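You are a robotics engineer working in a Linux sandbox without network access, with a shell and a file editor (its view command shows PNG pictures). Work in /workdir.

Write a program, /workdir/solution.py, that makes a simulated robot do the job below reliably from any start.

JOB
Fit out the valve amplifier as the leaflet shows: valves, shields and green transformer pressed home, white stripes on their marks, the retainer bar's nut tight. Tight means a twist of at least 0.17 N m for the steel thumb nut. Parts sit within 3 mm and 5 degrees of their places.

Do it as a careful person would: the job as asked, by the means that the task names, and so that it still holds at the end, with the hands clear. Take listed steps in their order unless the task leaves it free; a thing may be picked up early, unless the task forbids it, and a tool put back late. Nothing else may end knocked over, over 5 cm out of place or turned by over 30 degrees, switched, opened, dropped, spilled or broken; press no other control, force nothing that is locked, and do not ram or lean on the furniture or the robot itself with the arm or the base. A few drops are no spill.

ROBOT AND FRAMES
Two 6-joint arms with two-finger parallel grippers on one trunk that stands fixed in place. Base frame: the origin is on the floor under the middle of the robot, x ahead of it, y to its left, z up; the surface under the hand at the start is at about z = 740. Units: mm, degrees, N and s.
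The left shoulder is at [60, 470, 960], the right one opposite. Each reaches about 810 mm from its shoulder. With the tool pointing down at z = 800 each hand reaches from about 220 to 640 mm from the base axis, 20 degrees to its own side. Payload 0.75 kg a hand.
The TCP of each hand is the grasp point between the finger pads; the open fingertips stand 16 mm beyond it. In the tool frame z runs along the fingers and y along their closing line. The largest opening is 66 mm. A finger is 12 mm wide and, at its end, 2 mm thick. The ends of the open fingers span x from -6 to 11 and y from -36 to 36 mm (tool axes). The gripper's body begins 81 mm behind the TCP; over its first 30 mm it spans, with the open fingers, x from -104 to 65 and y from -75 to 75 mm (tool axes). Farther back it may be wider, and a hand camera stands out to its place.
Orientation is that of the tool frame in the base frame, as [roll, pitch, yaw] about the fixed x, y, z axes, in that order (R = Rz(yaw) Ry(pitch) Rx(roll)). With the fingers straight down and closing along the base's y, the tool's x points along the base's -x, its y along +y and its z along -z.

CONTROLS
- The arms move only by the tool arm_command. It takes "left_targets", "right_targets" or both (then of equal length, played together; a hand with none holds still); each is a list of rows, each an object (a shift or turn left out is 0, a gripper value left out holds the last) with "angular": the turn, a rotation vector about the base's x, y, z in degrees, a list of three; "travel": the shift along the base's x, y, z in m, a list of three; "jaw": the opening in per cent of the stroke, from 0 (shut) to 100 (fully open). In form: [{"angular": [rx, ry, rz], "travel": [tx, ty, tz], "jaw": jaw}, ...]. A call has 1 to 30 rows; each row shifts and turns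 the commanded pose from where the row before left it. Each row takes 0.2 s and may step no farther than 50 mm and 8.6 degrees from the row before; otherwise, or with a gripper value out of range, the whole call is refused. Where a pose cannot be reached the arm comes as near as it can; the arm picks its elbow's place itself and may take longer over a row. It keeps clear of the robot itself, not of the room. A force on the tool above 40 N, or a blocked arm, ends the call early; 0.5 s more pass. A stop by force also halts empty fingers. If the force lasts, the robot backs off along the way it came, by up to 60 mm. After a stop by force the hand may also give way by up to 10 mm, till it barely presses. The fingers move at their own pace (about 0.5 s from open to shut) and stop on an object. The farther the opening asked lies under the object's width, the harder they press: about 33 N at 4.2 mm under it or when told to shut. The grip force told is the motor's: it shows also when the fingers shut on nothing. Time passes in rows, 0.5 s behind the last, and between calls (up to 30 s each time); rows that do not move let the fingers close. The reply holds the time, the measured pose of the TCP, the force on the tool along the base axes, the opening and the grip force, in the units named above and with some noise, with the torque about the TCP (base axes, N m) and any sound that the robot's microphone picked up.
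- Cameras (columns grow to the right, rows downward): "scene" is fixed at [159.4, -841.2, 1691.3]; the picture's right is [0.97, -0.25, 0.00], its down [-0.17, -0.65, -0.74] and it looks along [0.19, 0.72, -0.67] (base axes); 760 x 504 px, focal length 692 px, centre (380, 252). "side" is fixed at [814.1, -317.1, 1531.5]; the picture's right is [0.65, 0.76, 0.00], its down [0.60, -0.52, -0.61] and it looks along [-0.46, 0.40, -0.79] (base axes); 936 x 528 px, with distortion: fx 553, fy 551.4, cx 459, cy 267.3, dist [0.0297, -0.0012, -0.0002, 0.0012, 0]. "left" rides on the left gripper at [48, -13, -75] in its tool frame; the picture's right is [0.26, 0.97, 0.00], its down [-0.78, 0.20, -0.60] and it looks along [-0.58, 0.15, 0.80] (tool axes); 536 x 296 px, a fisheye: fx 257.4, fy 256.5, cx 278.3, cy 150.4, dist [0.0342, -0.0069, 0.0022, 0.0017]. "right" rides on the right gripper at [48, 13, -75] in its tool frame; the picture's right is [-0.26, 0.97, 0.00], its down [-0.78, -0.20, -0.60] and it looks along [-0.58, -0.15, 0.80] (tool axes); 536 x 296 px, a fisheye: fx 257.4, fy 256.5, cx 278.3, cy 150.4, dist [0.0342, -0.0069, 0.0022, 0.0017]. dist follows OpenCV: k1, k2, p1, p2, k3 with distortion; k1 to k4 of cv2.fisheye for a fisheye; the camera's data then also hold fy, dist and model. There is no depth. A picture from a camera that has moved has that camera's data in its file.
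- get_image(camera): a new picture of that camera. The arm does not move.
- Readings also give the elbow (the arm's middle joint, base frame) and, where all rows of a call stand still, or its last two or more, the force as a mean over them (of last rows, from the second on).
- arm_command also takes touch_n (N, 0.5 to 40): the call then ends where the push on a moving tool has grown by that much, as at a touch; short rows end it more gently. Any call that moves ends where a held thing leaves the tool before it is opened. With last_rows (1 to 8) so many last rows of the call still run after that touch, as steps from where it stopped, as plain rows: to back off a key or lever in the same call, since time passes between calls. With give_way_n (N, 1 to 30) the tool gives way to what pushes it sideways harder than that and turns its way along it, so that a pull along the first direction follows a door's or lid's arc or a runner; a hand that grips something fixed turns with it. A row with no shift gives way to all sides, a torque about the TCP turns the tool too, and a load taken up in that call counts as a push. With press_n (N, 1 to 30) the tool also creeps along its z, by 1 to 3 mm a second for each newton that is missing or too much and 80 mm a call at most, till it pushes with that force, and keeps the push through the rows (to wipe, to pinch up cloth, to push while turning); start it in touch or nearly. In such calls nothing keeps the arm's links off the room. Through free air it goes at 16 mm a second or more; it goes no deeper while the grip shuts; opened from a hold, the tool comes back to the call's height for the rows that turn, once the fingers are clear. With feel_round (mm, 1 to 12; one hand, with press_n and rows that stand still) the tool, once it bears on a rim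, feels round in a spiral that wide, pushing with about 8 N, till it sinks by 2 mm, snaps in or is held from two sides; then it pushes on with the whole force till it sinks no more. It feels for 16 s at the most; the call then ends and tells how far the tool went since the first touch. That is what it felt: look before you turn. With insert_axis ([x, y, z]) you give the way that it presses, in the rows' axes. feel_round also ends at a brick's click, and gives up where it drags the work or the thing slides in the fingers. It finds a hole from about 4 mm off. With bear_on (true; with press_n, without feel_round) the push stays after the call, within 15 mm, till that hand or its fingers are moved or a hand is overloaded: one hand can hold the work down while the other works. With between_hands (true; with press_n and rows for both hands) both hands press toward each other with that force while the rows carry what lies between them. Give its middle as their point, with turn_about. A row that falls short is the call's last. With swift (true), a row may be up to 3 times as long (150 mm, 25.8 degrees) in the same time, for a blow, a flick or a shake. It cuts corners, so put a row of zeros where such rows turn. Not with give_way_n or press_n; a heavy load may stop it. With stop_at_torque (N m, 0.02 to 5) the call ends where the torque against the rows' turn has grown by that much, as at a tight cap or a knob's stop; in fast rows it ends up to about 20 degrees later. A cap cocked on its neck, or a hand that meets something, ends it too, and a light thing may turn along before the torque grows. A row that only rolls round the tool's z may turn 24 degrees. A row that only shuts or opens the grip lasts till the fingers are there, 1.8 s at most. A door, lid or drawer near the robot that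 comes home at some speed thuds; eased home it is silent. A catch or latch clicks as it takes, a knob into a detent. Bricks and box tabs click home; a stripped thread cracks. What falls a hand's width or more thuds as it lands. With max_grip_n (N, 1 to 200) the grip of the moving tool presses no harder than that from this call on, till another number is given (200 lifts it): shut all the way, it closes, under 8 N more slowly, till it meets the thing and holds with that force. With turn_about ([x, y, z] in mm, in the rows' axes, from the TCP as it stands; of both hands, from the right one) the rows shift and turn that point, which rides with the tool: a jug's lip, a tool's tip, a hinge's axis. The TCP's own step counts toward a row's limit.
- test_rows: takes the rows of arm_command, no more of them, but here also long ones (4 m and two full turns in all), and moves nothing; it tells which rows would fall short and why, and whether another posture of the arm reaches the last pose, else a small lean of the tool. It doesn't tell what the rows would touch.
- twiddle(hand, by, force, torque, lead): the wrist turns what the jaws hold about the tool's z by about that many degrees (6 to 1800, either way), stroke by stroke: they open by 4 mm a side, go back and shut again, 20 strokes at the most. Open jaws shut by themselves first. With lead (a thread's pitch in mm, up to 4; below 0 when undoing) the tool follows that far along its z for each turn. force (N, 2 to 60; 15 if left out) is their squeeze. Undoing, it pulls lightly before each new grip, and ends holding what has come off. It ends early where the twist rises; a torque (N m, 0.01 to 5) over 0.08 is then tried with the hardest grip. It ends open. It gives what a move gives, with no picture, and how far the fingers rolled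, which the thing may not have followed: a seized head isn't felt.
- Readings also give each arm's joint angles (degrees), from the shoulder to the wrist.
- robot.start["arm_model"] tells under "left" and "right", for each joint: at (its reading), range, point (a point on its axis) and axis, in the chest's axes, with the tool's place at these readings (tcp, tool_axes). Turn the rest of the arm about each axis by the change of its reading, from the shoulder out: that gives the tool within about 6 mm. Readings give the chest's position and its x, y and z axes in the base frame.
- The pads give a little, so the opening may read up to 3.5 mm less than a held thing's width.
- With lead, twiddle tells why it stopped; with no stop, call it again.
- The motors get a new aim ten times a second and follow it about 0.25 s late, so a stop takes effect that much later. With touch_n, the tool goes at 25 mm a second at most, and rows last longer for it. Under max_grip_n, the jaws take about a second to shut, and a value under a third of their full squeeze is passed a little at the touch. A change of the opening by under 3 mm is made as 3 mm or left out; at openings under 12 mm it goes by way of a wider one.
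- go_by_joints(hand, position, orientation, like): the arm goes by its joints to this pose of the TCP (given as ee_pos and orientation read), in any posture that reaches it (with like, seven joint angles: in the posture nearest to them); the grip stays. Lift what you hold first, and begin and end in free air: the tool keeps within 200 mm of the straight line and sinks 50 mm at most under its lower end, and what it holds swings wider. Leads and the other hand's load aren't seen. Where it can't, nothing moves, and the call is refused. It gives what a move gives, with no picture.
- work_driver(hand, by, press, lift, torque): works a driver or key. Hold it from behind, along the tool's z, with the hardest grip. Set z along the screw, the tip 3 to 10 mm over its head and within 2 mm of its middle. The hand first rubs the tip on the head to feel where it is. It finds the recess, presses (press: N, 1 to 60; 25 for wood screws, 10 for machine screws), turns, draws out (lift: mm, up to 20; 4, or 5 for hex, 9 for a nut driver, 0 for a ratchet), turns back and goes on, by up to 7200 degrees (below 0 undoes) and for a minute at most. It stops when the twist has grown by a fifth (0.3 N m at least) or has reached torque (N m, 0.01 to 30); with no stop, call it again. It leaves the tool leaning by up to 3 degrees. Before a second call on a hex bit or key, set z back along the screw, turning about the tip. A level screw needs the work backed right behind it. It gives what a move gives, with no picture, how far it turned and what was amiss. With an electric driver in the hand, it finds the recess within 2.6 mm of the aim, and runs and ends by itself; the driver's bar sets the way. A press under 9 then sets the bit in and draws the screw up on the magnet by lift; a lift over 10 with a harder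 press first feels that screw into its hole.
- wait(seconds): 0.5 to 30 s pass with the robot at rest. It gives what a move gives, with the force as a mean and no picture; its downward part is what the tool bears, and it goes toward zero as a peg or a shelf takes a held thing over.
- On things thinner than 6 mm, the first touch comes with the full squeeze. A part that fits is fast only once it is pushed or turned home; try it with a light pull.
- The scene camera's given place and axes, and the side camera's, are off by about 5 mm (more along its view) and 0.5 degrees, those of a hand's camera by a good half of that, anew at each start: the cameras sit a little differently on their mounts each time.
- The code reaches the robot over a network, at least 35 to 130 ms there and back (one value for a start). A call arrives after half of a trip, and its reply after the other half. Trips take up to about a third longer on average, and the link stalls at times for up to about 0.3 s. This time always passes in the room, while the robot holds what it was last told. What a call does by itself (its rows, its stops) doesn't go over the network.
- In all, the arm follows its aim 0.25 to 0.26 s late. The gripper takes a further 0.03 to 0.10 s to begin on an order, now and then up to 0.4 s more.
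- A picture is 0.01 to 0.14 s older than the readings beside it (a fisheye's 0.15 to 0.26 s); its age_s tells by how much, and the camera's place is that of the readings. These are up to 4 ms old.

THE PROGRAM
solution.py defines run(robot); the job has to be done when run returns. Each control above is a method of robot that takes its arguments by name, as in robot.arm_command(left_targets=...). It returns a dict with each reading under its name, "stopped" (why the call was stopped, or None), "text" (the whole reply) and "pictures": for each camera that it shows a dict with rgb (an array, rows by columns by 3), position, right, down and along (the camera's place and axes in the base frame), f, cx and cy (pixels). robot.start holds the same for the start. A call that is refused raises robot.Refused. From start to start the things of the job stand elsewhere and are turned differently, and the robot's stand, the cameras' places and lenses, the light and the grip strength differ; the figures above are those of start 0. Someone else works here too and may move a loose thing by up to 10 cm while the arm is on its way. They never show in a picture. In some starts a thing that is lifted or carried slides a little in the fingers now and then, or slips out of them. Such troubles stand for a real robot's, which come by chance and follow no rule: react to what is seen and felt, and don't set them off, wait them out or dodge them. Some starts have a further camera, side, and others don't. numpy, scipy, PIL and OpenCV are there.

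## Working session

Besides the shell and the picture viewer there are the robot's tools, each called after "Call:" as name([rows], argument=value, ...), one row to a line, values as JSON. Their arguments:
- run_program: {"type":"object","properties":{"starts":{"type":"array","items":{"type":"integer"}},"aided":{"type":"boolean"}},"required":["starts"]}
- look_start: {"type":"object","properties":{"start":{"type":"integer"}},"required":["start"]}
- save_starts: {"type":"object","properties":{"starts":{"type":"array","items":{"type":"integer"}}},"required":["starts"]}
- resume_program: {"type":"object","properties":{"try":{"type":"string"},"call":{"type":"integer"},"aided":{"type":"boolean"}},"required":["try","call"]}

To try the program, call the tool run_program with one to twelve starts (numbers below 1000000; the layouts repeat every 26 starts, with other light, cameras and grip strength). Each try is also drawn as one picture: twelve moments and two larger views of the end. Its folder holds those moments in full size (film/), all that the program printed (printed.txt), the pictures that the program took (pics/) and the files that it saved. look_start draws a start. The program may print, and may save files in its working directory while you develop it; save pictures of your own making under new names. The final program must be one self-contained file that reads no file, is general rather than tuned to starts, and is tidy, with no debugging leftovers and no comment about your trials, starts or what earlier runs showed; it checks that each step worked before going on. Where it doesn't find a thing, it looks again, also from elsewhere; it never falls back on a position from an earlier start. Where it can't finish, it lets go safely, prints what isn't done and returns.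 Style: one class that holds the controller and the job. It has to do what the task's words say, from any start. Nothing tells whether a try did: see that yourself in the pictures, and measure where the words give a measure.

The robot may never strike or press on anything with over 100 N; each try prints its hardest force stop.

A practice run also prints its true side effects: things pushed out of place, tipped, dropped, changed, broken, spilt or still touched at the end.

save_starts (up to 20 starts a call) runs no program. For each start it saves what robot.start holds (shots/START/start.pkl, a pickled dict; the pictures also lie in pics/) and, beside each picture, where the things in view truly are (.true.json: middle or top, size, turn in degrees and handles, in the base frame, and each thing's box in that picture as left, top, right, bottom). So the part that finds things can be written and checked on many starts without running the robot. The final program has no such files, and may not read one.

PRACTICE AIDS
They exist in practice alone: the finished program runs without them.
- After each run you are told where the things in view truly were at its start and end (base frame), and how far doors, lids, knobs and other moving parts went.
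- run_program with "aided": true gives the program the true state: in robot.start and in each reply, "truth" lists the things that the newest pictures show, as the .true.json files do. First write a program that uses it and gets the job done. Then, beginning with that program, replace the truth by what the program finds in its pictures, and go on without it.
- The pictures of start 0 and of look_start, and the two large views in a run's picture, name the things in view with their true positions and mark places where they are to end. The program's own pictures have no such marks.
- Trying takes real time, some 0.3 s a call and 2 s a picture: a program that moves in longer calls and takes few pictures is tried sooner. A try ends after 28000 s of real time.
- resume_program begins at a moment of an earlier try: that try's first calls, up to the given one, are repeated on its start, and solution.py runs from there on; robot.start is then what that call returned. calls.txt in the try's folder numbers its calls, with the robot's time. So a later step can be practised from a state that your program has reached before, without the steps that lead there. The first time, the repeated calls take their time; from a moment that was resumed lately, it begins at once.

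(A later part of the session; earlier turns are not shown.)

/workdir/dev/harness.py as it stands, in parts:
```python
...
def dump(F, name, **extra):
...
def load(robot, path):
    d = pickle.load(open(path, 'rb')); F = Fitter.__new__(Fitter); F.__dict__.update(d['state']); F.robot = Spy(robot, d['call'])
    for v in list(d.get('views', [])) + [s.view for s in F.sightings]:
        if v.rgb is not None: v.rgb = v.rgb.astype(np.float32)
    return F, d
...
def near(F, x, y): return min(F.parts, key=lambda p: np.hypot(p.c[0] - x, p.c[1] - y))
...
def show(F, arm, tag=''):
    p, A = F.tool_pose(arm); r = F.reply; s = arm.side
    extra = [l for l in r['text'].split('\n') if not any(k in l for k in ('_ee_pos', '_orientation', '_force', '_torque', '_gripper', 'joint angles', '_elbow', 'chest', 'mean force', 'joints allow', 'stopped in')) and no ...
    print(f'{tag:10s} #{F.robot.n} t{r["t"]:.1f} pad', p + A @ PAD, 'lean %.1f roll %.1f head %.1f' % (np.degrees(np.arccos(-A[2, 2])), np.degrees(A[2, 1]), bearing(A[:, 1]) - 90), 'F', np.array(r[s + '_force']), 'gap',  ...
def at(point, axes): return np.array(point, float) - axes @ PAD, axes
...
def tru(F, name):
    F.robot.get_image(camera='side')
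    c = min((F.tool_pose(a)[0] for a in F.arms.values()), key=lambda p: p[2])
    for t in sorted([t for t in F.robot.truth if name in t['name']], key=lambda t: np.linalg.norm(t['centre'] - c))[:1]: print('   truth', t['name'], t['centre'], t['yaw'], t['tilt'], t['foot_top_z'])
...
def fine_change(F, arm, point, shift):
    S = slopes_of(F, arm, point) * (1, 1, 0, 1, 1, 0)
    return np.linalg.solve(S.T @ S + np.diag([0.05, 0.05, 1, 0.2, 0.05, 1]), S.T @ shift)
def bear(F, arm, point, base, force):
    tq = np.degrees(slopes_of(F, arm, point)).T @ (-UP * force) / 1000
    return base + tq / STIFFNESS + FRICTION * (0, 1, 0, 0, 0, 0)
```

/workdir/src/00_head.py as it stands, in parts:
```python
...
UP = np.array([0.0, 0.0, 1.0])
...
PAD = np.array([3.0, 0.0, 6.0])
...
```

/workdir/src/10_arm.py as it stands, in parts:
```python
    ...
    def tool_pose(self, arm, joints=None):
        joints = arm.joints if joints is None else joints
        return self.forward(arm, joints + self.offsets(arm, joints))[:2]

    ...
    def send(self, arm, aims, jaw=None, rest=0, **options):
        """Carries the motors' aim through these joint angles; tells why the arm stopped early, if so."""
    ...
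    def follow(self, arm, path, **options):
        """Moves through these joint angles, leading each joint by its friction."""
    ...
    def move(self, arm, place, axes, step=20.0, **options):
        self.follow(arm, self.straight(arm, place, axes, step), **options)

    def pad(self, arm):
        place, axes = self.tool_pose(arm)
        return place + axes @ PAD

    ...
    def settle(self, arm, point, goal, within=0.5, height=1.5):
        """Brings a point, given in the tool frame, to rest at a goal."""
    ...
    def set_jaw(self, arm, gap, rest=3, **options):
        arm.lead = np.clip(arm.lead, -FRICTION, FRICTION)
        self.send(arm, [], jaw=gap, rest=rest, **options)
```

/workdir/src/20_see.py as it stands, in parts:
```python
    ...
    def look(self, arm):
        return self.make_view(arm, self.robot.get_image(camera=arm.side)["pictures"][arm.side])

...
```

```bash
cd /workdir; cat src/20_see.py src/30_amp.py
```

```text
    # ---------------------------------------------------------------- pictures

    def look(self, arm):
        return self.make_view(arm, self.robot.get_image(camera=arm.side)["pictures"][arm.side])

    def make_view(self, arm, picture):
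        left, _, right = np.linalg.svd(np.array([picture[key] for key in ("right", "down", "along")], float).T)
        place, axes = self.forward(arm, arm.joints)[:2]
        rgb = cv2.GaussianBlur(picture["rgb"].astype(np.float32), (0, 0), 0.6)
        view = Record(arm=arm, joints=arm.joints.copy(), gap=arm.gap, rgb=rgb, layers={},
                      mount=((np.array(picture["position"], float) - place) @ axes, axes.T @ left @ right),
                      focal=np.array([picture["f"], picture.get("fy", picture["f"])]),
                      centre=np.array([picture["cx"], picture["cy"]]) - 0.5, lens=np.array(picture["dist"], float))
        arm.mount = arm.mount or view.mount
        self.place_view(view)
        return view

    @staticmethod
    def mounted(arm, mount=None):
        """Place and axes of a hand's camera in its tool frame."""
        place, axes = mount or arm.mount
        return place + axes @ arm.error[9:12], axes @ twist(arm.error[12:15])

    def place_view(self, view):
        view.tool = self.tool_pose(view.arm, view.joints)
        place, axes = self.mounted(view.arm, view.mount)
        view.place, view.axes = view.tool[0] + view.tool[1] @ place, view.tool[1] @ axes

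    @staticmethod
    def project(view, points, pose=None):
        place, axes = pose or (view.place, view.axes)
        seen = (points - place) @ axes
        off_axis = np.hypot(seen[..., 0], seen[..., 1]) + 1e-9
        angle = np.arctan2(off_axis, seen[..., 2])
        square, k = np.minimum(angle * angle, 2.0), view.lens
        bent = angle * (1 + square * (k[0] + square * (k[1] + square * (k[2] + square * k[3]))))
        return seen[..., :2] * (bent / off_axis)[..., None] * view.focal + view.centre

    @staticmethod
    def rays(view, pixels):
        flat = (np.asarray(pixels, float) - view.centre) / view.focal
        angle = bent = np.linalg.norm(flat, axis=-1) + 1e-12
        for _ in range(6):
            square, k = angle * angle, view.lens
            angle = bent / (1 + square * (k[0] + square * (k[1] + square * (k[2] + square * k[3]))))
        return np.concatenate([flat * (np.sin(angle) / bent)[..., None], np.cos(angle)[..., None]], -1) @ view.axes.T

    def on_level(self, view, pixels, height):
        rays = self.rays(view, pixels)
        return view.place + rays * ((height - view.place[2]) / np.minimum(rays[..., 2:], -0.05))

    @staticmethod
    def sample(image, pixels):
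        """Reads a picture between its pixels; outside of it all is zero."""
        flat = np.clip(pixels, -9.0, 9999.0).astype(np.float32).reshape(-1, 2)
        padded = np.concatenate([flat, np.zeros((-len(flat) % 512 or 512, 2), np.float32)]).reshape(-1, 512, 2)
        values = cv2.remap(image, padded, None, cv2.INTER_LINEAR).reshape((-1,) + image.shape[2:])
        return values[:len(flat)].reshape(pixels.shape[:-1] + image.shape[2:])

    @staticmethod
    def finger_points(gap, sections=FINGER_SECTIONS):
        """Corners of both fingers' cross sections in the tool frame."""
        one = np.array([[x, gap / 2 + y, z] for z, x0, x1, y0, y1 in sections for x in (x0, x1) for y in (y0, y1)])
        return one, one * (1, -1, 1)

    def open_area(self, view):
        """One where the picture shows the room, zero on the fingers and outside of the lens."""
        mask = np.ones(view.rgb.shape[:2], np.uint8)
        for finger in self.finger_points(view.gap):
            corners = self.project(view, finger, self.mounted(view.arm, view.mount))
            for first in range(0, len(corners) - 4, 4):
                cv2.fillConvexPoly(mask, cv2.convexHull(np.rint(corners[first:first + 8]).astype(np.int32)), 0)
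        rows, columns = np.indices(mask.shape)
        mask[np.hypot(columns - view.centre[0], rows - view.centre[1]) > 1.04 * view.focal[0]] = 0
        return cv2.erode(mask, np.ones((5, 5), np.uint8), borderValue=0).astype(np.float32)

    def layer(self, view, name):
        """A picture's colour measures, with the table's grey taken as white of brightness one."""
        if name not in view.layers:
            if name == "open":
                value = self.open_area(view)
            elif name == "colour":
                value = view.rgb / self.table_colour(view)
            else:
                red, green, blue = cv2.split(self.layer(view, "colour"))
                total = red + green + blue + 0.15
                value = {"light": lambda: total / 3.15,
                         "white": lambda: np.minimum(np.minimum(red, green), blue),
                         "red": lambda: 3.0 * (red - green - 1.5 * np.maximum(green - blue, 0.0)) / total,
                         "green": lambda: 3.0 * (green - red - np.maximum(blue - 0.8 * green, 0.0)) / total,
                         "warm": lambda: 3.0 * (red - blue) / total}[name]()
            view.layers[name] = value
        return view.layers[name]

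    def table_colour(self, view):
        """The commonest greyish colour among the pixels that look at the bench."""
        rows, columns = np.mgrid[0:view.rgb.shape[0]:4, 0:view.rgb.shape[1]:4]
        spots = self.on_level(view, np.stack([columns, rows], -1), TABLE)
        colours = view.rgb[::4, ::4]
        usable = (self.layer(view, "open")[::4, ::4] > 0) & (np.ptp(colours, axis=2) < 0.36 * colours.max(2)) & (colours.max(2) > 50)
        bench = usable & (spots[..., 0] > 245) & (spots[..., 0] < 650) & (np.abs(spots[..., 1] - self.middle) < 215)
        if bench.sum() < 300:
            return view.arm.grey
        colours = colours[bench]
        logs = np.log(colours)
        tint = np.column_stack([logs[:, 1] / 0.2, (logs[:, 0] - logs[:, 2]) / 0.05, (logs[:, 0] - logs[:, 1]) / 0.04])
        seeds = tint[::len(tint) // 60]
        alike = np.linalg.norm(tint - seeds[:, None], axis=2) < 1.2
        view.arm.grey = np.median(colours[alike[alike.sum(1).argmax()]], axis=0)
        return view.arm.grey

    def find_edges(self, image, pixels, normals, reach, least):
        """Along each normal, where the picture falls most steeply; and whether it does so clearly."""
        steps = np.arange(-reach - 1.0, reach + 1.01, 0.5)
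        profile = self.sample(image, pixels[:, None] + steps[:, None] * normals[:, None])
        fall = profile[:, :-2] - profile[:, 2:]
        steps = steps[1:-1]
        best = np.clip(np.argmax(fall * np.exp(-0.4 * (steps / reach) ** 2), axis=1), 1, len(steps) - 2)
        before, peak, after = (fall[np.arange(len(best)), best + shift] for shift in (-1, 0, 1))
        fine = np.clip(0.5 * (before - after) / np.minimum(before - 2 * peak + after, -1e-6), -1, 1)
        return pixels + normals * (steps[best] + 0.5 * fine)[:, None], (peak > least) & (peak >= 0.93 * np.maximum(before, after))

    def trace(self, view, points, outward, name, least, reach, pose=None, masked=True):
        """Finds the edges that belong to outline points, on which a layer falls in the outward direction."""
        along, across = outward
        pixels = self.project(view, points, pose)
        tangents = unit(self.project(view, points + 0.1 * along, pose) - pixels)
        normals = tangents[:, ::-1] * (1, -1)
        normals *= np.sign(np.sum(normals * (self.project(view, points + 0.1 * across, pose) - pixels), axis=1))[:, None]
        image = self.layer(view, name.lstrip("-"))
        found, clear = self.find_edges(-image if name[0] == "-" else image, pixels, normals, reach, least)
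        usable = self.layer(view, "open") if masked else np.ones_like(image)
        shown = self.sample(usable, pixels) > 0.99
        return found, normals, clear & shown & (self.sample(usable, found + normals) > 0.99), shown

    @staticmethod
    def adjust(misfit, start, mean, spread, noise, rounds=3):
        """Robust least squares with a prior; gives the values, the data's information and the misfits."""
        values = np.array(start, float)
        for _ in range(rounds):
            misses = misfit(values)
            slopes = np.column_stack([(misfit(values + step) - misses) / 0.01 for step in 0.01 * np.eye(len(values))])
            change = np.zeros(len(values))
            for _ in range(4):
                weights = 1.0 / (noise ** 2 + (misses + slopes @ change) ** 2 / 2.0)
                information = slopes.T @ (slopes * weights[:, None])
                change = np.linalg.solve(information + np.diag(spread ** -2.0), (mean - values) / spread ** 2 - slopes.T @ (weights * misses))
            values = values + change
        return values, information, misfit(values)

    # ---------------------------------------------------------------- the amplifier and the calibration

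    def on_amp(self, x, y, z, amp=None):
        place, axes = amp or self.amp
        return place + axes @ (x, y, z - DECK)

    def amp_solids(self, amp=None):
        """Rows of x, y, yaw, half length, half width, corner radius and top."""
        yaw = bearing((amp or self.amp)[1][:, 0])
        shapes = [((0, 1), *DECK_HALF, 0, DECK), (MAINS, *MAINS_HALF, 0, MAINS_TOP), (POST, 0, 0, 5.0, POST_SHOULDER), (POST, 0, 0, 3.0, POST_TOP)]
        shapes += [(spot, 0, 0, RINGS[kind][1], RIM) for kind, spots in SOCKETS.items() for spot in spots]
        return np.array([[*self.on_amp(*spot, DECK, amp)[:2], yaw, *rest] for spot, *rest in shapes])

    @staticmethod
    def distance(points, solids):
        """From each point to the nearest of the solids, which all stand on the bench."""
        nearest = np.full(points.shape[:-1], 99.0)
        for x, y, yaw, half_x, half_y, radius, top in solids:
            dx, dy, above = points[..., 0] - x, points[..., 1] - y, points[..., 2] - top
            if half_x or half_y:
                cos, sin = compass(yaw)[:2]
                dx, dy = np.abs(dx * cos + dy * sin) - half_x, np.abs(dy * cos - dx * sin) - half_y
                aside = np.hypot(np.maximum(dx, 0), np.maximum(dy, 0)) + np.minimum(np.maximum(dx, dy), 0) - radius
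            else:
                aside = np.sqrt(dx * dx + dy * dy) - radius
            outside = np.sqrt(np.maximum(aside, 0) ** 2 + np.maximum(above, 0) ** 2)
            nearest = np.minimum(nearest, outside + np.minimum(np.maximum(aside, above), 0))
        return nearest

    def in_sight(self, eye, points, solids, margin=0.5):
        way = unit(eye - points)
        steps = np.arange(7.0, 170.0, 4.0)
        return self.distance(points[..., None, :] + way[..., None, :] * steps[:, None], solids).min(-1) > margin

    @staticmethod
    def segment(start, end, count, across):
        start, end = np.array(start, float), np.array(end, float)
        points = start + np.linspace(0.12, 0.88, count)[:, None] * (end - start)
        return points, np.tile(unit(end - start), (count, 1)), np.tile(np.array(across, float), (count, 1))

    @staticmethod
    def circle(centre, radius, count, outward=1.0):
        angles = np.arange(count) * 360.0 / count
        return np.array(centre, float) + radius * compass(angles), compass(angles + 90.0), outward * compass(angles)

    def amp_outline(self, eye):
        """Edges of the amplifier about the middle of its deck: points, along, outward, layer, least fall."""
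        edges = []
        for kind, spots in SOCKETS.items():
            for x, y in spots:
                inner, outer = RINGS[kind]
                edges.append((*self.circle((x, y, RIM - DECK), outer, 20), "white", 0.1))
                edges.append((*self.circle((x, y, RIM - DECK), inner, 14, -1.0), "white", 0.1))
                for side in (-1, 1) if kind != "small" else ():
                    edges.append((*self.segment((x + 2.5 * side, y - 25, 0.2), (x + 2.5 * side, y - 35, 0.2), 4, (side, 0, 0)), "white", 0.1))
        for out in ((1, 0, 0), (-1, 0, 0), (0, 1, 0), (0, -1, 0)):
            middle, half = np.append(DECK_HALF, 0) * out + (0, 1, -1.8), np.append(DECK_HALF, 0) * (1 - np.abs(out))
            facing = (eye - middle) @ out
            if facing < 0:
                edges.append((*self.segment(middle - 1.2 * half, middle + 1.2 * half, int(half.sum() / 3), out), "red", 0.08))
            elif facing > 25:
                middle = middle - 1.7 * np.array(out) - 2.1 * UP
                edges.append((*self.segment(middle - 1.2 * half, middle + 1.2 * half, int(half.sum() / 3), out), "light", 0.02))
        return edges

    def sight_amp(self, view, amp, spread, reaches, others=()):
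        """Fits the amplifier's pose to one picture, starting from a guess."""
        def posed(values):
            return amp[0] + values[:3], twist(values[3:]) @ amp[1]

        values, information, share, count = np.zeros(6), np.zeros((6, 6)), 0.0, 0
        solids = np.vstack([self.amp_solids(amp)[1:], *others])
        edges = self.amp_outline((view.place - amp[0]) @ amp[1])
        free = self.in_sight(view.place, amp[0] + np.vstack([edge[0] for edge in edges]) @ amp[1].T, solids, 1.0)
        for reach in reaches:
            place, axes = posed(values)
            traces = [self.trace(view, place + points @ axes.T, (along @ axes.T, across @ axes.T), name, least, reach)
                      for points, along, across, name, least in edges]
            found, normals, clear, shown = (np.concatenate(column) for column in zip(*traces))
            use = clear & free
            if use.sum() < 20:
                return Record(view=view, amp=amp, information=information * 0, share=0.0, count=0, expected=np.sum(shown & free))
            points, found, normals = np.vstack([edge[0] for edge in edges])[use], found[use], normals[use]

            def misfit(values):
                place, axes = posed(values)
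                return np.sum((self.project(view, place + points @ axes.T) - found) * normals, axis=1)

            values, information, misses = self.adjust(misfit, values, np.zeros(6), np.repeat(spread, 3), 0.25 * reach, 2)
            count = np.sum(np.abs(misses) < 1.0)
            share = count / np.sum(shown & free)
        return Record(view=view, amp=posed(values), information=information, share=share, count=count, expected=np.sum(shown & free))

    def level_map(self, view, name, height, xs, ys):
        """A layer as it would lie on a level, rows along x and columns along y, and where it is seen."""
        spots = np.stack([*np.meshgrid(xs, ys, indexing="ij"), np.full((len(xs), len(ys)), height)], -1)
        pixels = self.project(view, spots)
        return self.sample(self.layer(view, name), pixels), self.sample(self.layer(view, "open"), pixels)

    def search_amp(self, views):
        """The best match of the amplifier's plan anywhere on the bench."""
        xs, ys, near = np.arange(200.0, 800.0, 3.0), np.arange(-450.0, 450.0, 3.0), np.arange(-150.0, 151.0, 3.0)
        maps = np.zeros((len(xs), len(ys), 3), np.float32)
        for view in views:
            for index, (name, height, level, gain) in enumerate((("red", DECK, 0.3, 5.0), ("white", RIM, 1.1, 4.0), ("light", DECK + 20, 0.45, 6.0))):
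                values, seen = self.level_map(view, name, height, xs, ys)
                maps[..., index] += np.clip((values - level) * gain, -1, 1) * seen
        best = (-np.inf, None)
        for yaw in np.arange(0.0, 360.0, 4.0):
            local = np.stack(np.meshgrid(near, near, indexing="ij"), -1) @ spin(2, yaw)[:2, :2]
            beyond = np.max(np.abs(local) - DECK_HALF, axis=-1)
            mains = np.max(np.abs(local - MAINS) - MAINS_HALF, axis=-1) < 0
            plan = np.zeros(local.shape[:2] + (3,), np.float32)
            plan[..., 0] = (beyond < 0) * ~mains - 1.5 * ((beyond > 0) & (beyond < 15))
            plan[..., 2] = -1.0 * mains
            for kind, spots in SOCKETS.items():
                for spot in spots:
                    off = np.linalg.norm(local - spot, axis=-1) - RINGS[kind][1]
                    plan[off < 0, 0] = -1.0
                    plan[(off < 0) & (off > -6), 1] = 2.0
            _, score, _, (column, row) = cv2.minMaxLoc(cv2.matchTemplate(maps, plan, cv2.TM_CCORR))
            if score > best[0]:
                best = (score, (np.array([xs[row] + 150.0, ys[column] + 150.0, DECK]), spin(2, yaw)))
        return best[1]

    def sight_fingers(self, view):
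        """Information on how the camera sits on the hand, from the outline of the open fingertips."""
        edges = []
        for side in (1, -1):
            corners = (FINGER_OUTLINE + (0, view.gap / 2, 0)) * (1, side, 1)
            edges += [self.segment(corners[0], corners[1], 10, (1, 0, 0)), self.segment(corners[2], corners[3], 6, (0, -side, 1)),
                      self.segment(corners[3], corners[4], 10, (-1, -side, 0))]
        points, along, across = (np.vstack(column) for column in zip(*edges))
        place, axes = view.mount

        def posed(values):
            return place + axes @ values[:3], axes @ twist(values[3:])

        shifts = np.stack(np.meshgrid(np.arange(-7.0, 8), np.arange(-7.0, 8), np.arange(-12.0, 13, 2)), -1).reshape(-1, 3)
        normals = unit(self.project(view, points + across, view.mount) - self.project(view, points, view.mount))
        pixels = self.project(view, points - (shifts @ axes.T)[:, None], view.mount)
        light = np.log(self.layer(view, "light") + 0.1)
        contrast = np.clip(self.sample(light, pixels + 2 * normals) - self.sample(light, pixels - 2 * normals), -0.5, 0.8)
        values = np.append(shifts[contrast.sum(1).argmax()], np.zeros(3))
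        for reach in (4, 2):
            found, normals, clear, _ = self.trace(view, points, (along, across), "-light", 0.05, reach, posed(values), False)
            values, information, misses = self.adjust(lambda values: np.sum((self.project(view, points, posed(values)) - found) * normals, axis=1) * clear,
                                                      values, np.zeros(6), np.array([2, 2, 4, 0.25, 0.25, 0.25]), 0.3)
        if np.sum(clear & (np.abs(misses) < 0.6)) >= 32:
            view.arm.tips.append((values, information))
            view.arm.error[9:] = values if len(view.arm.tips) == 1 else view.arm.error[9:]
            view.layers.pop("open")
            self.place_view(view)

    @staticmethod
    def whitener(information, floor):
        """Matrix that turns a misfit into standard deviations, for data that also have this floor of noise."""
        return np.linalg.inv(np.linalg.cholesky(np.linalg.inv(information + 1e-6 * np.eye(6)) + np.diag(np.square(floor))))

    def add_sighting(self, sighting):
        view = sighting.view
        sighting.relative = ((sighting.amp[0] - view.place) @ view.axes, view.axes.T @ sighting.amp[1])
        sighting.weight = self.whitener(sighting.information, np.repeat([0.5, 0.12], 3))
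        self.sightings.append(sighting)

    def calibrate(self):
        """Solves for the errors of both arms and the amplifier's pose from all sightings."""
        arms = list(self.arms.values())
        tips = [(arm, values, self.whitener(information, np.repeat([0.3, 0.1], 3))) for arm in arms for values, information in arm.tips]

        def misfit(values):
            arms[0].error, arms[1].error = values[:15].copy(), values[15:30].copy()
            self.amp = (np.append(values[30:32], DECK), spin(2, values[32]))
            misses = [weight @ (arm.error[9:] - seen) for arm, seen, weight in tips]
            for sighting in self.sightings:
                view = sighting.view
                self.place_view(view)
                place, axes = view.place + view.axes @ sighting.relative[0], view.axes @ sighting.relative[1]
                misses.append(sighting.weight @ np.append(place - self.amp[0], np.degrees(cv2.Rodrigues(axes @ self.amp[1].T)[0])))
            return np.concatenate(misses)

        start = np.concatenate([arms[0].error, arms[1].error, self.amp[0][:2], [bearing(self.amp[1][:, 0])]])
        spread = np.concatenate([[0.8, 0.8, 0.8, 3, 3, 3, 1.5, 1.5, 1.5, 2, 2, 4, 0.25, 0.25, 0.25]] * 2 + [[100, 100, 30]])
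        return self.adjust(misfit, start, np.append(np.zeros(30), start[30:]), spread, 1.0, 2)[2]
```

```bash
cd /workdir; cat src/40_survey.py src/50_plan.py dev/harness.py dev/lib.py dev/build.py dev/e3.py dev/e4.py; cat dev/survey.txt | head -60
```

```text
    # ---------------------------------------------------------------- the survey

    def park(self, arm):
        self.follow(arm, self.swing(arm, self.joints_for(arm, np.array([370.0, -430.0 * arm.sign, 1080.0]), attitude(0.0, 10.0), arm.joints)))

    def viewpoint(self, arm, target, heading, lean, distance):
        """Joint angles from which the camera has the target above the fingers, leaning no more than needed."""
        outward = bearing(target - arm.shoulder)
        for share in np.linspace(0.0, 1.0, 21):
            axes = attitude(heading + share * wrap(outward - heading), lean + share * (45.0 - lean))
            place = target - axes @ (distance * unit(np.array([-0.36, 0.0, 1.0])) + (48.0, 0.0, -75.0))
            place[2] = max(place[2], 950.0)
            if self.inverse(arm, place, axes)[1] < 565.0:
                return self.joints_for(arm, place, axes)
        return None

    def visit(self, arm, target, heading, lean, distance):
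        joints = self.viewpoint(arm, np.array(target, float), heading, lean, distance)
        if joints is None:
            return []
        self.follow(arm, self.swing(arm, joints), rest=2)
        return [self.look(arm)]

    def survey(self):
        """Looks the bench over with both hands, finds the amplifier and calibrates the arms on it."""
        views = []
        self.park(self.arms["right"])
        for arm in self.arms.values():
            for x, y in ((290, 220), (430, 220), (580, 200), (590, 10), (440, 20), (290, 10)):
                views += self.visit(arm, (x, -y * arm.sign, TABLE), 15.0 * arm.sign, -8.0, 330.0)
            own = [view for view in views if view.arm is arm]
            for view in own[::2]:
                self.sight_fingers(view)
            self.amp = self.search_amp(own)
            outward = bearing(self.amp[0] - arm.shoulder)
            for turn, lean, distance in ((40, 0, 260), (30, 30, 230), (-30, 30, 230), (-50, 0, 260)):
                views += self.visit(arm, self.amp[0], outward - turn * arm.sign, lean, distance)
            self.park(arm)
            for view in (view for view in views if view.arm is arm):
                self.place_view(view)
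                sighting = self.sight_amp(view, self.search_amp([view]), (10, 3), (6, 3, 2, 1.5))
                if sighting.share > 0.6 and sighting.count > 70 and np.linalg.norm(sighting.amp[0] - self.amp[0]) < 60:
                    self.add_sighting(sighting)
        self.calibrate()
        self.calibrate()
        for view in views:
            self.place_view(view)
        return views

    # ---------------------------------------------------------------- keeping clear

    @staticmethod
    def finger_cloud(gap):
        """Points on the outline of both fingers in the tool frame."""
        points = []
        for z in (16, 11, 5, -2, -10, -19, -28, -37, -46, -56, -66):
            x0, x1, y0, y1 = (np.interp(-z, -FINGER_SECTIONS[:, 0], column) for column in FINGER_SECTIONS.T[1:])
            points += [(x, gap / 2 + y, z) for x in np.linspace(x0, x1, int((x1 - x0) / 11) + 2) for y in (y0, y1)]
        return np.vstack([points, np.array(points) * (1, -1, 1)])

    @staticmethod
    def body_cloud():
        """Points on the faces of the hand's body in the tool frame."""
        points = []
        for box in HAND_BOXES:
            low, high = np.array(box[::2], float), np.array(box[1::2], float)
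            grid = np.stack(np.meshgrid(*(np.linspace(a, b, int((b - a) / 21) + 2) for a, b in zip(low, high))), -1).reshape(-1, 3)
            points.append(grid[np.any((grid == low) | (grid == high), axis=1)])
        return np.vstack(points)

    def solids(self, *without):
        """All that stands on the bench, as rows for `distance`."""
        rows = [part.solid for part in self.parts if not any(part is other for other in without)]
        return np.vstack([self.amp_solids(), *self.fixtures, *rows])

    def room(self, points, solids):
        """Free room round each point: to the solids, the bench and the leaflets behind it."""
        behind = (self.back + 0.4 * (points[..., 2] - TABLE) - points[..., 0]) / 1.08
        room = np.minimum(np.minimum(points[..., 2] - TABLE + 3.0, behind), 40.0)
        low = points[..., 2] < solids[:, 6].max() + 40.0
        if low.any():
            spots = points[low]
            gaps = np.maximum(np.maximum(spots[:, :2].min(0) - solids[:, :2], solids[:, :2] - spots[:, :2].max(0)), 0.0)
            near = np.linalg.norm(gaps, axis=1) - np.hypot(solids[:, 3], solids[:, 4]) - solids[:, 5] < 40.0
            room[low] = np.minimum(room[low], self.distance(spots, solids[near]))
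        return room

    def clearance(self, arm, places, axes, gap, solids, load=None):
        """Least free room of the fingers, a load, the hand and the forearm at each of these poses."""
        fingers = self.finger_cloud(gap)
        cloud = np.vstack([fingers, np.zeros((0, 3)) if load is None else load, self.body])
        margins = np.where(np.arange(len(cloud)) < len(cloud) - len(self.body), 0.0, 6.0)
        room = self.room((places[..., None, :] + cloud @ np.swapaxes(axes, -1, -2)).astype(np.float32), solids) - margins
        wrist = places - axes[..., 2] * HAND
        forearm = wrist[..., None, :] + unit(arm.shoulder + 330.0 * UP - wrist)[..., None, :] * np.array([[20.0], [50.0], [85.0]])
        return np.minimum(room.min(-1), self.room(forearm - 32.0 * UP, solids).min(-1) - 15.0)

    def path_clearance(self, arm, path):
        """Clearance along a path of joint angles, with what the hand holds."""
        path = np.array([arm.joints, *path])
        fine = [a + (b - a) * share for a, b in zip(path, path[1:]) for share in (0.34, 0.67, 1.0)]
        places, axes = (np.array(column) for column in zip(*(self.tool_pose(arm, joints) for joints in [path[0], *fine])))
        return self.clearance(arm, places, axes, arm.gap, self.solids(arm.holds), arm.holds and arm.holds.cloud)

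    def raised(self, arm, joints, height):
        """The same attitude with the tool no lower than this, drawn toward the shoulder as far as the reach asks."""
        place, axes = self.tool_pose(arm, joints)
        place = place + UP * max(height - place[2], 0.0)
        while self.inverse(arm, place, axes)[1] > 580.0:
            place = place + 5.0 * unit((arm.shoulder - place) * (1, 1, 0))
        return place, axes

    def travel(self, arm, goal, rest=0):
        """Goes to these joint angles by the lowest way that keeps clear."""
        for other in self.arms.values():
            if other is not arm and -other.sign * self.tool_pose(other)[0][1] < 400.0:
                self.retire(other)
        best = (-np.inf, None)
        for height in (0.0, 860.0, 900.0, 935.0, 970.0, 1010.0, 1050.0):
            rise = self.straight(arm, *self.raised(arm, arm.joints, height), 30.0)
            fall = self.straight(arm, *self.raised(arm, goal, height), 30.0, goal)[::-1] + [goal]
            path = rise + self.swing(arm, fall[0], rise[-1]) + fall[1:]
            path = [joints for before, joints in zip([arm.joints] + path, path) if np.abs(joints - before).max() > 1e-3] or [goal]
            room = self.path_clearance(arm, path)
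            steps = np.arange(len(room))
            wanted = np.minimum(np.minimum(room[0] - 1.0 + 0.6 * steps, room[-1] - 1.0 + 0.6 * steps[::-1]), 16.0)
            best = max(best, (np.min(room - wanted), path), key=lambda entry: entry[0])
            if best[0] >= 0.0:
                break
        if best[0] < -10.0:
            raise Trouble(f"the {arm.side} arm finds no free way")
        self.follow(arm, best[1], rest=rest)

    def retire(self, arm):
        self.move(arm, *self.raised(arm, arm.joints, 1000.0), 35.0)
        self.park(arm)
import pickle, time, traceback, os
np.set_printoptions(precision=2, suppress=True, linewidth=170)
class Spy:
    def __init__(s, robot, first=0):
        s.r = robot; s.start = robot.start; s.Refused = robot.Refused; s.n = first; s.log = []; s.truth = robot.start.get('truth')
    def __getattr__(s, name):
        def call(**kw):
            o = getattr(s.r, name)(**kw); s.n += 1
            if o.get('truth'): s.truth = o['truth']
            s.log.append((s.n, name, kw, {k: v for k, v in o.items() if k != 'pictures'}))
            return o
        return call
def slim(F, views):
    for v in views:
        v.layers = {}
def dump(F, name, **extra):
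    d = {k: v for k, v in F.__dict__.items() if k != 'robot'}
    class P(pickle.Pickler):
        def reducer_override(self, o):
            if type(o) is Record and hasattr(o, 'layers'):
                st = dict(o.__dict__); st['layers'] = {}; st['rgb'] = None if not getattr(o, 'keep', True) else o.rgb.astype(np.float16)
                return Record, (), st
            return NotImplemented
    P(open(name + '.pkl', 'wb')).dump(dict(state=d, call=F.robot.n, **extra))
    print('dump', name, 'call', F.robot.n, 't', F.reply['t'])
def load(robot, path):
    d = pickle.load(open(path, 'rb')); F = Fitter.__new__(Fitter); F.__dict__.update(d['state']); F.robot = Spy(robot, d['call'])
    for v in list(d.get('views', [])) + [s.view for s in F.sightings]:
        if v.rgb is not None: v.rgb = v.rgb.astype(np.float32)
    return F, d
def truth_things(s):
    import glob, json
    th = {}
    for f in glob.glob(f'/workdir/shots/{s%26}/pics/*.true.json'):
        for t in json.load(open(f))['things']: th[(t['name'], tuple(t['centre']))] = t
    return list(th.values())
def from_truth(F, s):
    th = truth_things(s); a = [t for t in th if t['name'] == 'valve amplifier'][0]
    off = F.on_amp(0, 1, DECK)[:2] - a['centre'][:2]; F.parts = []; F.fixtures = []; F.body = F.body_cloud(); F.back = 680.
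    for t in th:
        k = {'large valve': 'large', 'small valve': 'small', 'green transformer': 'green', 'valve shield': 'shield', 'steel thumb nut': 'nut', 'retainer bar': 'bar'}.get(t['name'])
        c = np.array(t['centre'], float) + [*off, 0]; z = t['size']
        if k and k != 'bar': F.parts.append(Record(kind=k, c=c, t=t, solid=np.array([*c[:2], 0, 0, 0, z[0] / 2 if t['tilt'] < 45 else 30, t['foot_top_z'][1]])))
        elif k: F.parts.append(Record(kind=k, c=c, t=t, solid=np.array([*c[:2], t['yaw'], z[0] / 2, z[1] / 2, 0, t['foot_top_z'][1]])))
        elif t['name'] != 'valve amplifier': F.fixtures.append(np.array([*c[:2], t['yaw'], z[0] / 2, z[1] / 2, 0, t['foot_top_z'][1]]))
def recal(F):
    old = F.sightings; F.sightings = []
    for g in old: F.add_sighting(F.sight_amp(g.view, F.amp, (4, 2), (4, 2, 1.5)))
    F.calibrate(); F.calibrate()
def near(F, x, y): return min(F.parts, key=lambda p: np.hypot(p.c[0] - x, p.c[1] - y))
def closeup(F, arm, target, turn, lean, dist, off=22):
    target = np.array(target, float); axes = attitude(bearing(target - arm.shoulder) + turn, lean)
    for d in np.arange(dist, 300, 8.):
        place = target - axes @ (d * np.array([-np.sin(np.radians(off)), 0, np.cos(np.radians(off))]) + (48, 0, -75))
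        if F.inverse(arm, place, axes)[1] < 580 and F.clearance(arm, place, axes, arm.gap, F.solids(arm.holds), arm.holds and arm.holds.cloud) > 12:
            return F.joints_for(arm, place, axes)
def show(F, arm, tag=''):
    p, A = F.tool_pose(arm); r = F.reply; s = arm.side
    extra = [l for l in r['text'].split('\n') if not any(k in l for k in ('_ee_pos', '_orientation', '_force', '_torque', '_gripper', 'joint angles', '_elbow', 'chest', 'mean force', 'joints allow', 'stopped in')) and not l.startswith('t:')]
    print(f'{tag:10s} #{F.robot.n} t{r["t"]:.1f} pad', p + A @ PAD, 'lean %.1f roll %.1f head %.1f' % (np.degrees(np.arccos(-A[2, 2])), np.degrees(A[2, 1]), bearing(A[:, 1]) - 90), 'F', np.array(r[s + '_force']), 'gap', arm.gap, r[s + '_gripper_force'], r['stopped'] or '', ' | '.join(extra))
def at(point, axes): return np.array(point, float) - axes @ PAD, axes
def lead_for(F, arm, force, point, joints=None):
    joints = arm.joints if joints is None else joints
    _, _, pts, dirs = F.forward(arm, joints + F.offsets(arm, joints))
    tq = np.sum(dirs * np.cross(point - pts, force), axis=1) / 1000
    return tq / STIFFNESS + np.clip(tq / STIFFNESS * 3, -FRICTION, FRICTION)
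def tru(F, name):
    F.robot.get_image(camera='side')
    c = min((F.tool_pose(a)[0] for a in F.arms.values()), key=lambda p: p[2])
    for t in sorted([t for t in F.robot.truth if name in t['name']], key=lambda t: np.linalg.norm(t['centre'] - c))[:1]: print('   truth', t['name'], t['centre'], t['yaw'], t['tilt'], t['foot_top_z'])
def cloud_for(arm, F, c, r, z0, z1):
    p, A = F.tool_pose(arm); pts = np.vstack([F.circle((c[0], c[1], z), r, 8)[0] for z in np.linspace(z0, z1, 5)]); return (pts - p) @ A
def slopes_of(F, arm, point):
    _, _, pts, dirs = F.forward(arm, arm.joints + F.offsets(arm, arm.joints))
    return np.radians(np.cross(dirs, point - pts).T)
def fine_change(F, arm, point, shift):
    S = slopes_of(F, arm, point) * (1, 1, 0, 1, 1, 0)
    return np.linalg.solve(S.T @ S + np.diag([0.05, 0.05, 1, 0.2, 0.05, 1]), S.T @ shift)
def bear(F, arm, point, base, force):
    tq = np.degrees(slopes_of(F, arm, point)).T @ (-UP * force) / 1000
    return base + tq / STIFFNESS + FRICTION * (0, 1, 0, 0, 0, 0)
import sys,os,pickle,time,json,glob
sys.path.insert(0,os.path.dirname(os.path.abspath(__file__)))
import build
open('/tmp/core_%d.py'%os.getpid(),'w').write(build.core())
exec(compile(build.core(),'/tmp/core_%d.py'%os.getpid(),'exec'))
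from mont import mont
np.set_printoptions(precision=2, suppress=True, linewidth=170)
class Fake:
    Refused=Exception
    def __init__(s,start): s.start=start
def things(s):
    th={}
    for f in glob.glob(f'/workdir/shots/{s%26}/pics/*.true.json'):
        for t in json.load(open(f))['things']: th[(t['name'],tuple(t['centre']))]=t
    return list(th.values())
def draw(view,pts,col=(0,255,255),im=None,k=3):
    if im is None: im=cv2.resize(np.clip(view.rgb,0,255).astype(np.uint8),None,fx=k,fy=k,interpolation=cv2.INTER_CUBIC)
    for p in np.reshape(pts,(-1,2)):
        if np.all(np.abs(p)<5000): cv2.circle(im,tuple(np.rint((p+.5)*k-.5).astype(int).tolist()),1,col,-1)
    return im
exec(open(os.path.dirname(os.path.abspath(__file__))+'/harness.py').read())
def get(path):
    F,d=load(Fake({}),path); return F,d
def slab(views,O,U,W,ur,vr,res,grid=10,gamma=.65):
    uu,vv=np.meshgrid(np.arange(*ur,res),np.arange(vr[1],vr[0],-res)); P=np.array(O,float)+uu[...,None]*U+vv[...,None]*W; ims=[]
    for v in views:
        uv=Fitter.project(v,P).astype(np.float32); ims.append(cv2.remap(v.rgb,uv[...,0],uv[...,1],cv2.INTER_CUBIC))
    im=(255*np.clip(np.median(ims,0)/255,0,1)**gamma).astype(np.uint8).copy()
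    if not grid: return im
    for g in range(int(np.ceil(ur[0]/grid))*grid,int(ur[1]),grid):
        x=int(round((g-ur[0])/res)); cv2.putText(im,str(g),(x-8,12),0,.3,(0,255,255))
        for g2 in range(int(np.ceil(vr[0]/grid))*grid,int(vr[1]),grid): cv2.circle(im,(x,int(round((vr[1]-g2)/res))),1,(0,255,255),-1)
    for g in range(int(np.ceil(vr[0]/grid))*grid,int(vr[1]),grid): cv2.putText(im,str(g),(1,int(round((vr[1]-g)/res))+3),0,.3,(0,255,255))
    return im
def sideview(v,P,w,zr,res,z0=740,**k):
    d=np.r_[P[:2],0]-v.place; U=unit(np.array([d[1],-d[0],0])); return slab([v],[P[0],P[1],z0],U,UP,(-w,w),zr,res,**k)
def save(im,path='/tmp/m.png'): cv2.imwrite(path,np.ascontiguousarray(im[...,::-1]))
import glob,sys,os
root=os.path.dirname(os.path.abspath(__file__))+'/..'
def core(): return ''.join(open(f).read() for f in sorted(glob.glob(root+'/src/[0-8]*.py')))
if __name__=='__main__':
    tail=open(root+'/dev/harness.py').read()+''.join(open(f).read() for f in sys.argv[1:]) if len(sys.argv)>1 else open(root+'/src/99_run.py').read()
    open(root+'/solution.py','w').write(core().rstrip()+'\n\n\n'+tail)
    compile(open(root+'/solution.py').read(),'solution.py','exec')
def run(robot):
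    F, d = load(robot, '/workdir/runs/008_start0/close.pkl'); arm = F.arms['right']; views = []
    p = near(F, 271, -24); c = p.c[:2]; A = attitude(55, 25); h = 32
    F.travel(arm, F.joints_for(arm, *at([*c, 840], A))); F.set_jaw(arm, 40)
    F.move(arm, *at([*c, 740 + h], A)); F.settle(arm, *at([*c, 740 + h], A)); show(F, arm, 'at'); views.append(F.look(arm))
    F.set_jaw(arm, 0, max_grip_n=20); show(F, arm, 'shut'); views.append(F.look(arm)); tru(F, 'small')
    p.cloud = cloud_for(arm, F, c, 10.5, 740, 796); arm.holds = p
    F.move(arm, *at([*c, 850], A)); show(F, arm, 'up'); views.append(F.look(arm)); tru(F, 'small')
    s = F.on_amp(26, -41, RIM)
    F.travel(arm, F.joints_for(arm, *at(s + UP * (h + 25), A)), rest=2); show(F, arm, 'hover'); views.append(F.look(arm)); print(s)
    F.move(arm, *at(s + UP * (h + 4), A)); F.settle(arm, *at(s + UP * (h + 4), A), 0.4); show(F, arm, 'near'); views.append(F.look(arm)); tru(F, 'small')
    dump(F, 'near', views=views)
    for z in (0, -3, -6, -9, -12):
        F.send(arm, [F.joints_for(arm, *at(s + UP * (h + z), A)) + lead_for(F, arm, -UP * 1., s) * 0 + np.sign(lead_for(F, arm, -UP, s)) * FRICTION * (0, 1, 1, 0, 1, 0)], rest=2); show(F, arm, f'z{z}')
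    views.append(F.look(arm)); tru(F, 'small')
    for f in (4, 8, 12, 16, 20):
        F.send(arm, [arm.joints + lead_for(F, arm, -UP * f, s)], rest=3); show(F, arm, f'f{f}'); print('     lead', arm.lead)
    views.append(F.look(arm)); tru(F, 'small')
    F.send(arm, [arm.joints], rest=3); show(F, arm, 'relax')
    F.set_jaw(arm, 36); show(F, arm, 'open'); arm.holds = None
    F.move(arm, *at(s + UP * 100, A)); tru(F, 'small'); views.append(F.look(arm))
    dump(F, 'done', views=views)
def run(robot):
    F, d = load(robot, '/workdir/runs/009_start0/near.pkl'); arm = F.arms['right']
    h = 31.3; s = np.array([412.5, 30.3, 803.7]); G = s + UP * h
    F.set_jaw(arm, 0, max_grip_n=200)
    for r, a in ((0, 0), (1, 0), (1.5, 120), (2, 240), (2, 50), (2.5, 160), (3, 300), (3.5, 60), (4, 200)):
        g = G + r * compass(np.array(float(a)))
        F.settle(arm, PAD, g + UP * 2.5); e = F.pad(arm) - G
        base = arm.joints + fine_change(F, arm, s, g - F.pad(arm) - 1.5 * UP)
        F.follow(arm, [base], rest=1); e1 = F.pad(arm) - G
        F.send(arm, [bear(F, arm, s, base, 2.)], rest=2); e2 = F.pad(arm) - G; out = [e, e1, e2]
        k = 0
        while F.pad(arm)[2] > G[2] - 2.5 and k < 9:
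            aims = []
            for u in np.arange(4 * k, 4 * k + 4) + 1:
                ch = fine_change(F, arm, s, (1.5 + u / 12 * 1.2) * compass(np.array(u * 30.)))
                aims.append(bear(F, arm, s, base, 2.5) + ch + np.sign(ch) * FRICTION * (1, 0, 0, 1, 1, 0) * .7)
            F.send(arm, aims); k += 1; out.append(F.pad(arm) - G)
        print(r, a, *[o.round(1) for o in out])
        F.send(arm, [arm.joints]); F.nudge(arm, s, UP * (G[2] + 4 - F.pad(arm)[2]))
    tru(F, 'small')
== start 0 {'scene': (504, 760, 692), 'right': (296, 536, 257), 'left': (296, 536, 257), 'side': (528, 936, 553)} [ 159.4 -841.2 1691.3] [326.7, 137.1, 1043.1] [307.3, -176.8, 1070.8]
    green transformer [393.0, -161.0, 781.0] [33.0, 33.0, 61.0] -65.0 0 [751.0, 812.0] 
    large valve [610.0, -66.0, 787.0] [33.0, 33.0, 95.0] -35.0 0 [740.0, 835.0] 
    large valve [622.0, -154.0, 787.0] [33.0, 33.0, 95.0] 85.0 0 [740.0, 835.0] 
    retainer bar [317.0, -125.0, 756.0] [112.0, 34.0, 8.0] -80.0 0 [752.0, 760.0] 
    small valve [271.0, -24.0, 768.0] [21.0, 21.0, 56.0] -52.0 0 [740.0, 796.0] 
    small valve [561.0, -206.0, 768.0] [21.0, 21.0, 56.0] 65.0 0 [740.0, 796.0] 
    small valve [604.0, -13.0, 768.0] [21.0, 21.0, 56.0] -164.0 0 [740.0, 796.0] 
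    steel thumb nut [263.0, 230.0, 747.0] [24.0, 24.0, 14.0] -92.0 0 [740.0, 754.0] 
    valve amplifier [461.0, 57.0, 822.0] [224.0, 150.0, 165.0] -93.0 0 [740.0, 905.0] 
    valve shield [309.0, 85.0, 773.0] [28.0, 28.0, 66.0] 87.0 0 [740.0, 806.0] 
    valve shield [326.0, 140.0, 773.0] [28.0, 28.0, 66.0] -177.0 0 [740.0, 806.0] 
    valve shield [342.0, 202.0, 773.0] [28.0, 28.0, 66.0] 31.0 0 [740.0, 806.0] 
    wooden rest [317.0, -125.0, 746.0] [48.0, 39.0, 12.0] 10.0 0 [740.0, 752.0] 
== start 1 {'scene': (504, 760, 650), 'right': (296, 536, 257), 'left': (296, 536, 257), 'side': (528, 936, 709)} [ 217.7 -652.5 1369.8] [418.5, 243.2, 1004.2] [282.4, -66.4, 1060.1]
    green transformer [614.0, -61.0, 770.0] [33.0, 33.0, 61.0] 165.0 0 [740.0, 801.0] 
    large valve [468.0, -111.0, 798.0] [33.0, 33.0, 95.0] -125.0 0 [751.0, 846.0] 
    large valve [543.0, -111.0, 798.0] [33.0, 33.0, 95.0] -40.0 0 [751.0, 846.0] 
    retainer bar [312.0, -110.0, 756.0] [112.0, 34.0, 8.0] -100.0 0 [752.0, 760.0] 
    small valve [356.0, 67.0, 768.0] [21.0, 21.0, 56.0] 139.0 0 [740.0, 796.0] 
    small valve [377.0, -154.0, 768.0] [21.0, 21.0, 56.0] 110.0 0 [740.0, 796.0] 
    small valve [555.0, 6.0, 751.0] [21.0, 21.0, 56.0] -25.0 90 [737.0, 765.0] 
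    steel thumb nut [359.0, 255.0, 747.0] [24.0, 24.0, 14.0] -136.0 0 [740.0, 754.0] 
    valve amplifier [495.0, 150.0, 822.0] [224.0, 150.0, 165.0] 76.0 0 [740.0, 905.0] 
    valve shield [304.0, 124.0, 773.0] [28.0, 28.0, 66.0] -176.0 0 [740.0, 806.0] 
    valve shield [304.0, 202.0, 773.0] [28.0, 28.0, 66.0] -27.0 0 [740.0, 806.0] 
    valve shield [309.0, 38.0, 773.0] [28.0, 28.0, 66.0] -170.0 0 [740.0, 806.0] 
== start 2 {'scene': (504, 760, 513), 'right': (296, 536, 257), 'left': (296, 536, 257), 'side': (528, 936, 709)} [ 811.5  462.5 1556.1] [448.6, 345.3, 1041.2] [350.1, -52.1, 1028.0]
    green transformer [559.0, 168.0, 770.0] [33.0, 33.0, 61.0] 176.0 0 [740.0, 801.0] 
    large valve [493.0, -62.0, 798.0] [33.0, 33.0, 95.0] -127.0 0 [751.0, 846.0] 
    large valve [568.0, -65.0, 798.0] [33.0, 33.0, 95.0] -42.0 0 [751.0, 846.0] 
    retainer bar [312.0, -29.0, 756.0] [112.0, 34.0, 8.0] -100.0 0 [752.0, 760.0] 
    small valve [267.0, -33.0, 768.0] [21.0, 21.0, 56.0] -159.0 0 [740.0, 796.0] 
    small valve [294.0, 184.0, 768.0] [21.0, 21.0, 56.0] -124.0 0 [740.0, 796.0] 
    small valve [376.0, -21.0, 768.0] [21.0, 21.0, 56.0] 171.0 0 [740.0, 796.0] 
    steel thumb nut [427.0, 303.0, 747.0] [24.0, 24.0, 14.0] -64.0 0 [740.0, 754.0] 
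    valve amplifier [445.0, 156.0, 822.0] [224.0, 150.0, 165.0] -89.0 0 [740.0, 905.0] 
    valve shield [273.0, 99.0, 773.0] [28.0, 28.0, 66.0] 140.0 0 [740.0, 806.0] 
    valve shield [325.0, 134.0, 773.0] [28.0, 28.0, 66.0] -92.0 0 [740.0, 806.0] 
    valve shield [607.0, 78.0, 773.0] [28.0, 28.0, 66.0] 80.0 0 [740.0, 806.0] 
== start 3 {'scene': (504, 760, 692), 'right': (296, 536, 257), 'left': (296, 536, 257), 'side': (528, 936, 709)} [ 238.1  752.6 1364.1] [309.9, 171.3, 1065.1] [341.1, -94.7, 1024.0]
    green transformer [656.0, -10.0, 770.0] [33.0, 33.0, 61.0] -88.0 0 [740.0, 801.0] 
    large valve [310.0, 113.0, 787.0] [33.0, 33.0, 95.0] -59.0 0 [740.0, 835.0] 
    large valve [341.0, -179.0, 787.0] [33.0, 33.0, 95.0] 89.0 0 [740.0, 835.0] 
    retainer bar [335.0, -82.0, 756.0] [112.0, 34.0, 8.0] -85.0 0 [752.0, 760.0] 
    small valve [640.0, 157.0, 782.0] [21.0, 21.0, 56.0] 90.0 0 [754.0, 810.0] 
    small valve [651.0, -103.0, 768.0] [21.0, 21.0, 56.0] 14.0 0 [740.0, 796.0] 
    small valve [678.0, -163.0, 768.0] [21.0, 21.0, 56.0] 33.0 0 [740.0, 796.0] 
    steel thumb nut [635.0, 158.0, 747.0] [24.0, 24.0, 14.0] 36.0 0 [740.0, 754.0] 
    valve amplifier [502.0, 114.0, 822.0] [224.0, 150.0, 165.0] -89.0 0 [740.0, 905.0] 
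    valve rack [518.0, -81.0, 751.0] [110.0, 210.0, 22.0] -90.0 0 [740.0, 762.0] 
    valve shield [348.0, 191.0, 773.0] [28.0, 28.0, 66.0] 162.0 0 [740.0, 806.0] 
    valve shield [363.0, 247.0, 773.0] [28.0, 28.0, 66.0] 140.0 0 [740.0, 806.0] 
    valve shield [370.0, 15.0, 773.0] [28.0, 28.0, 66.0] 42.0 0 [740.0, 806.0] 
    wooden rest [335.0, -82.0, 746.0] [48.0, 39.0, 12.0] 5.0 0 [740.0, 752.0] 
== start 4 {'scene': (504, 760, 684), 'right': (296, 536, 257), 'left': (296, 536, 257), 'side': (528, 936, 641)} [ 131.1 -657.9 1521.5] [333.8, 118.7, 1002.2] [262.5, -123.0, 1077.7]
    green transformer [390.0, -205.0, 781.0] [33.0, 33.0, 61.0] -69.0 0 [751.0, 812.0] 
    large valve [577.0, -50.0, 787.0] [33.0, 33.0, 95.0] -12.0 0 [740.0, 835.0] 
    large valve [623.0, -200.0, 787.0] [33.0, 33.0, 95.0] -35.0 0 [740.0, 835.0] 
    retainer bar [311.0, -213.0, 756.0] [112.0, 34.0, 8.0] -95.0 0 [752.0, 760.0] 
```

View /workdir/start0/pics/000_scene.png

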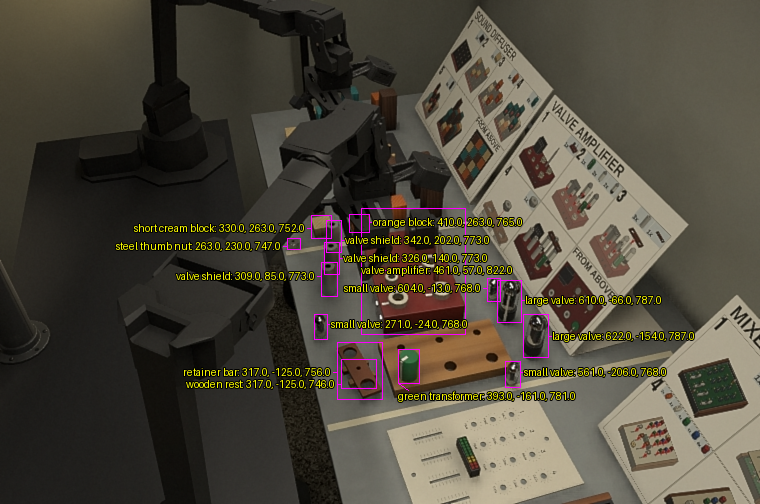

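```bash
cd /workdir; cat > dev/e5.py <<'EOF'
def run(robot):
    F, d = load(robot, '/workdir/runs/009_start0/near.pkl'); arm = F.arms['right']
    h = 31.3; s = np.array([412.5, 30.3, 803.7]); G = s + UP * h
    F.set_jaw(arm, 0, max_grip_n=200)
    F.settle(arm, PAD, G + UP * 2.5); show(F, arm, 'above'); tru(F, 'small')
    base = arm.joints + fine_change(F, arm, s, G - F.pad(arm) - 1.5 * UP)
    F.follow(arm, [base], rest=1); show(F, arm, 'touch')
    base = arm.joints + fine_change(F, arm, s, G - F.pad(arm) - 5 * UP)
    F.send(arm, [bear(F, arm, s, base, 2.)], rest=2); show(F, arm, 'bear'); tru(F, 'small')
    for f in (4, 7, 10, 13, 16, 19, 22, 25, 28):
        base = arm.joints.copy() if f == 4 else base
        F.send(arm, [bear(F, arm, s, base, f)], rest=2); show(F, arm, f'f{f}'); tru(F, 'small')
        if 'snap' in F.reply['text'] or F.reply['stopped']: break
    F.send(arm, [arm.joints], rest=2); show(F, arm, 'relax'); tru(F, 'small')
    F.set_jaw(arm, 36); show(F, arm, 'open'); arm.holds = None
    F.move(arm, *at(s + UP * 100, F.tool_pose(arm)[1])); tru(F, 'small')
    dump(F, 'done', views=[F.look(arm)])
EOF
python3 dev/build.py dev/e5.py
```

```text
(no output)
```

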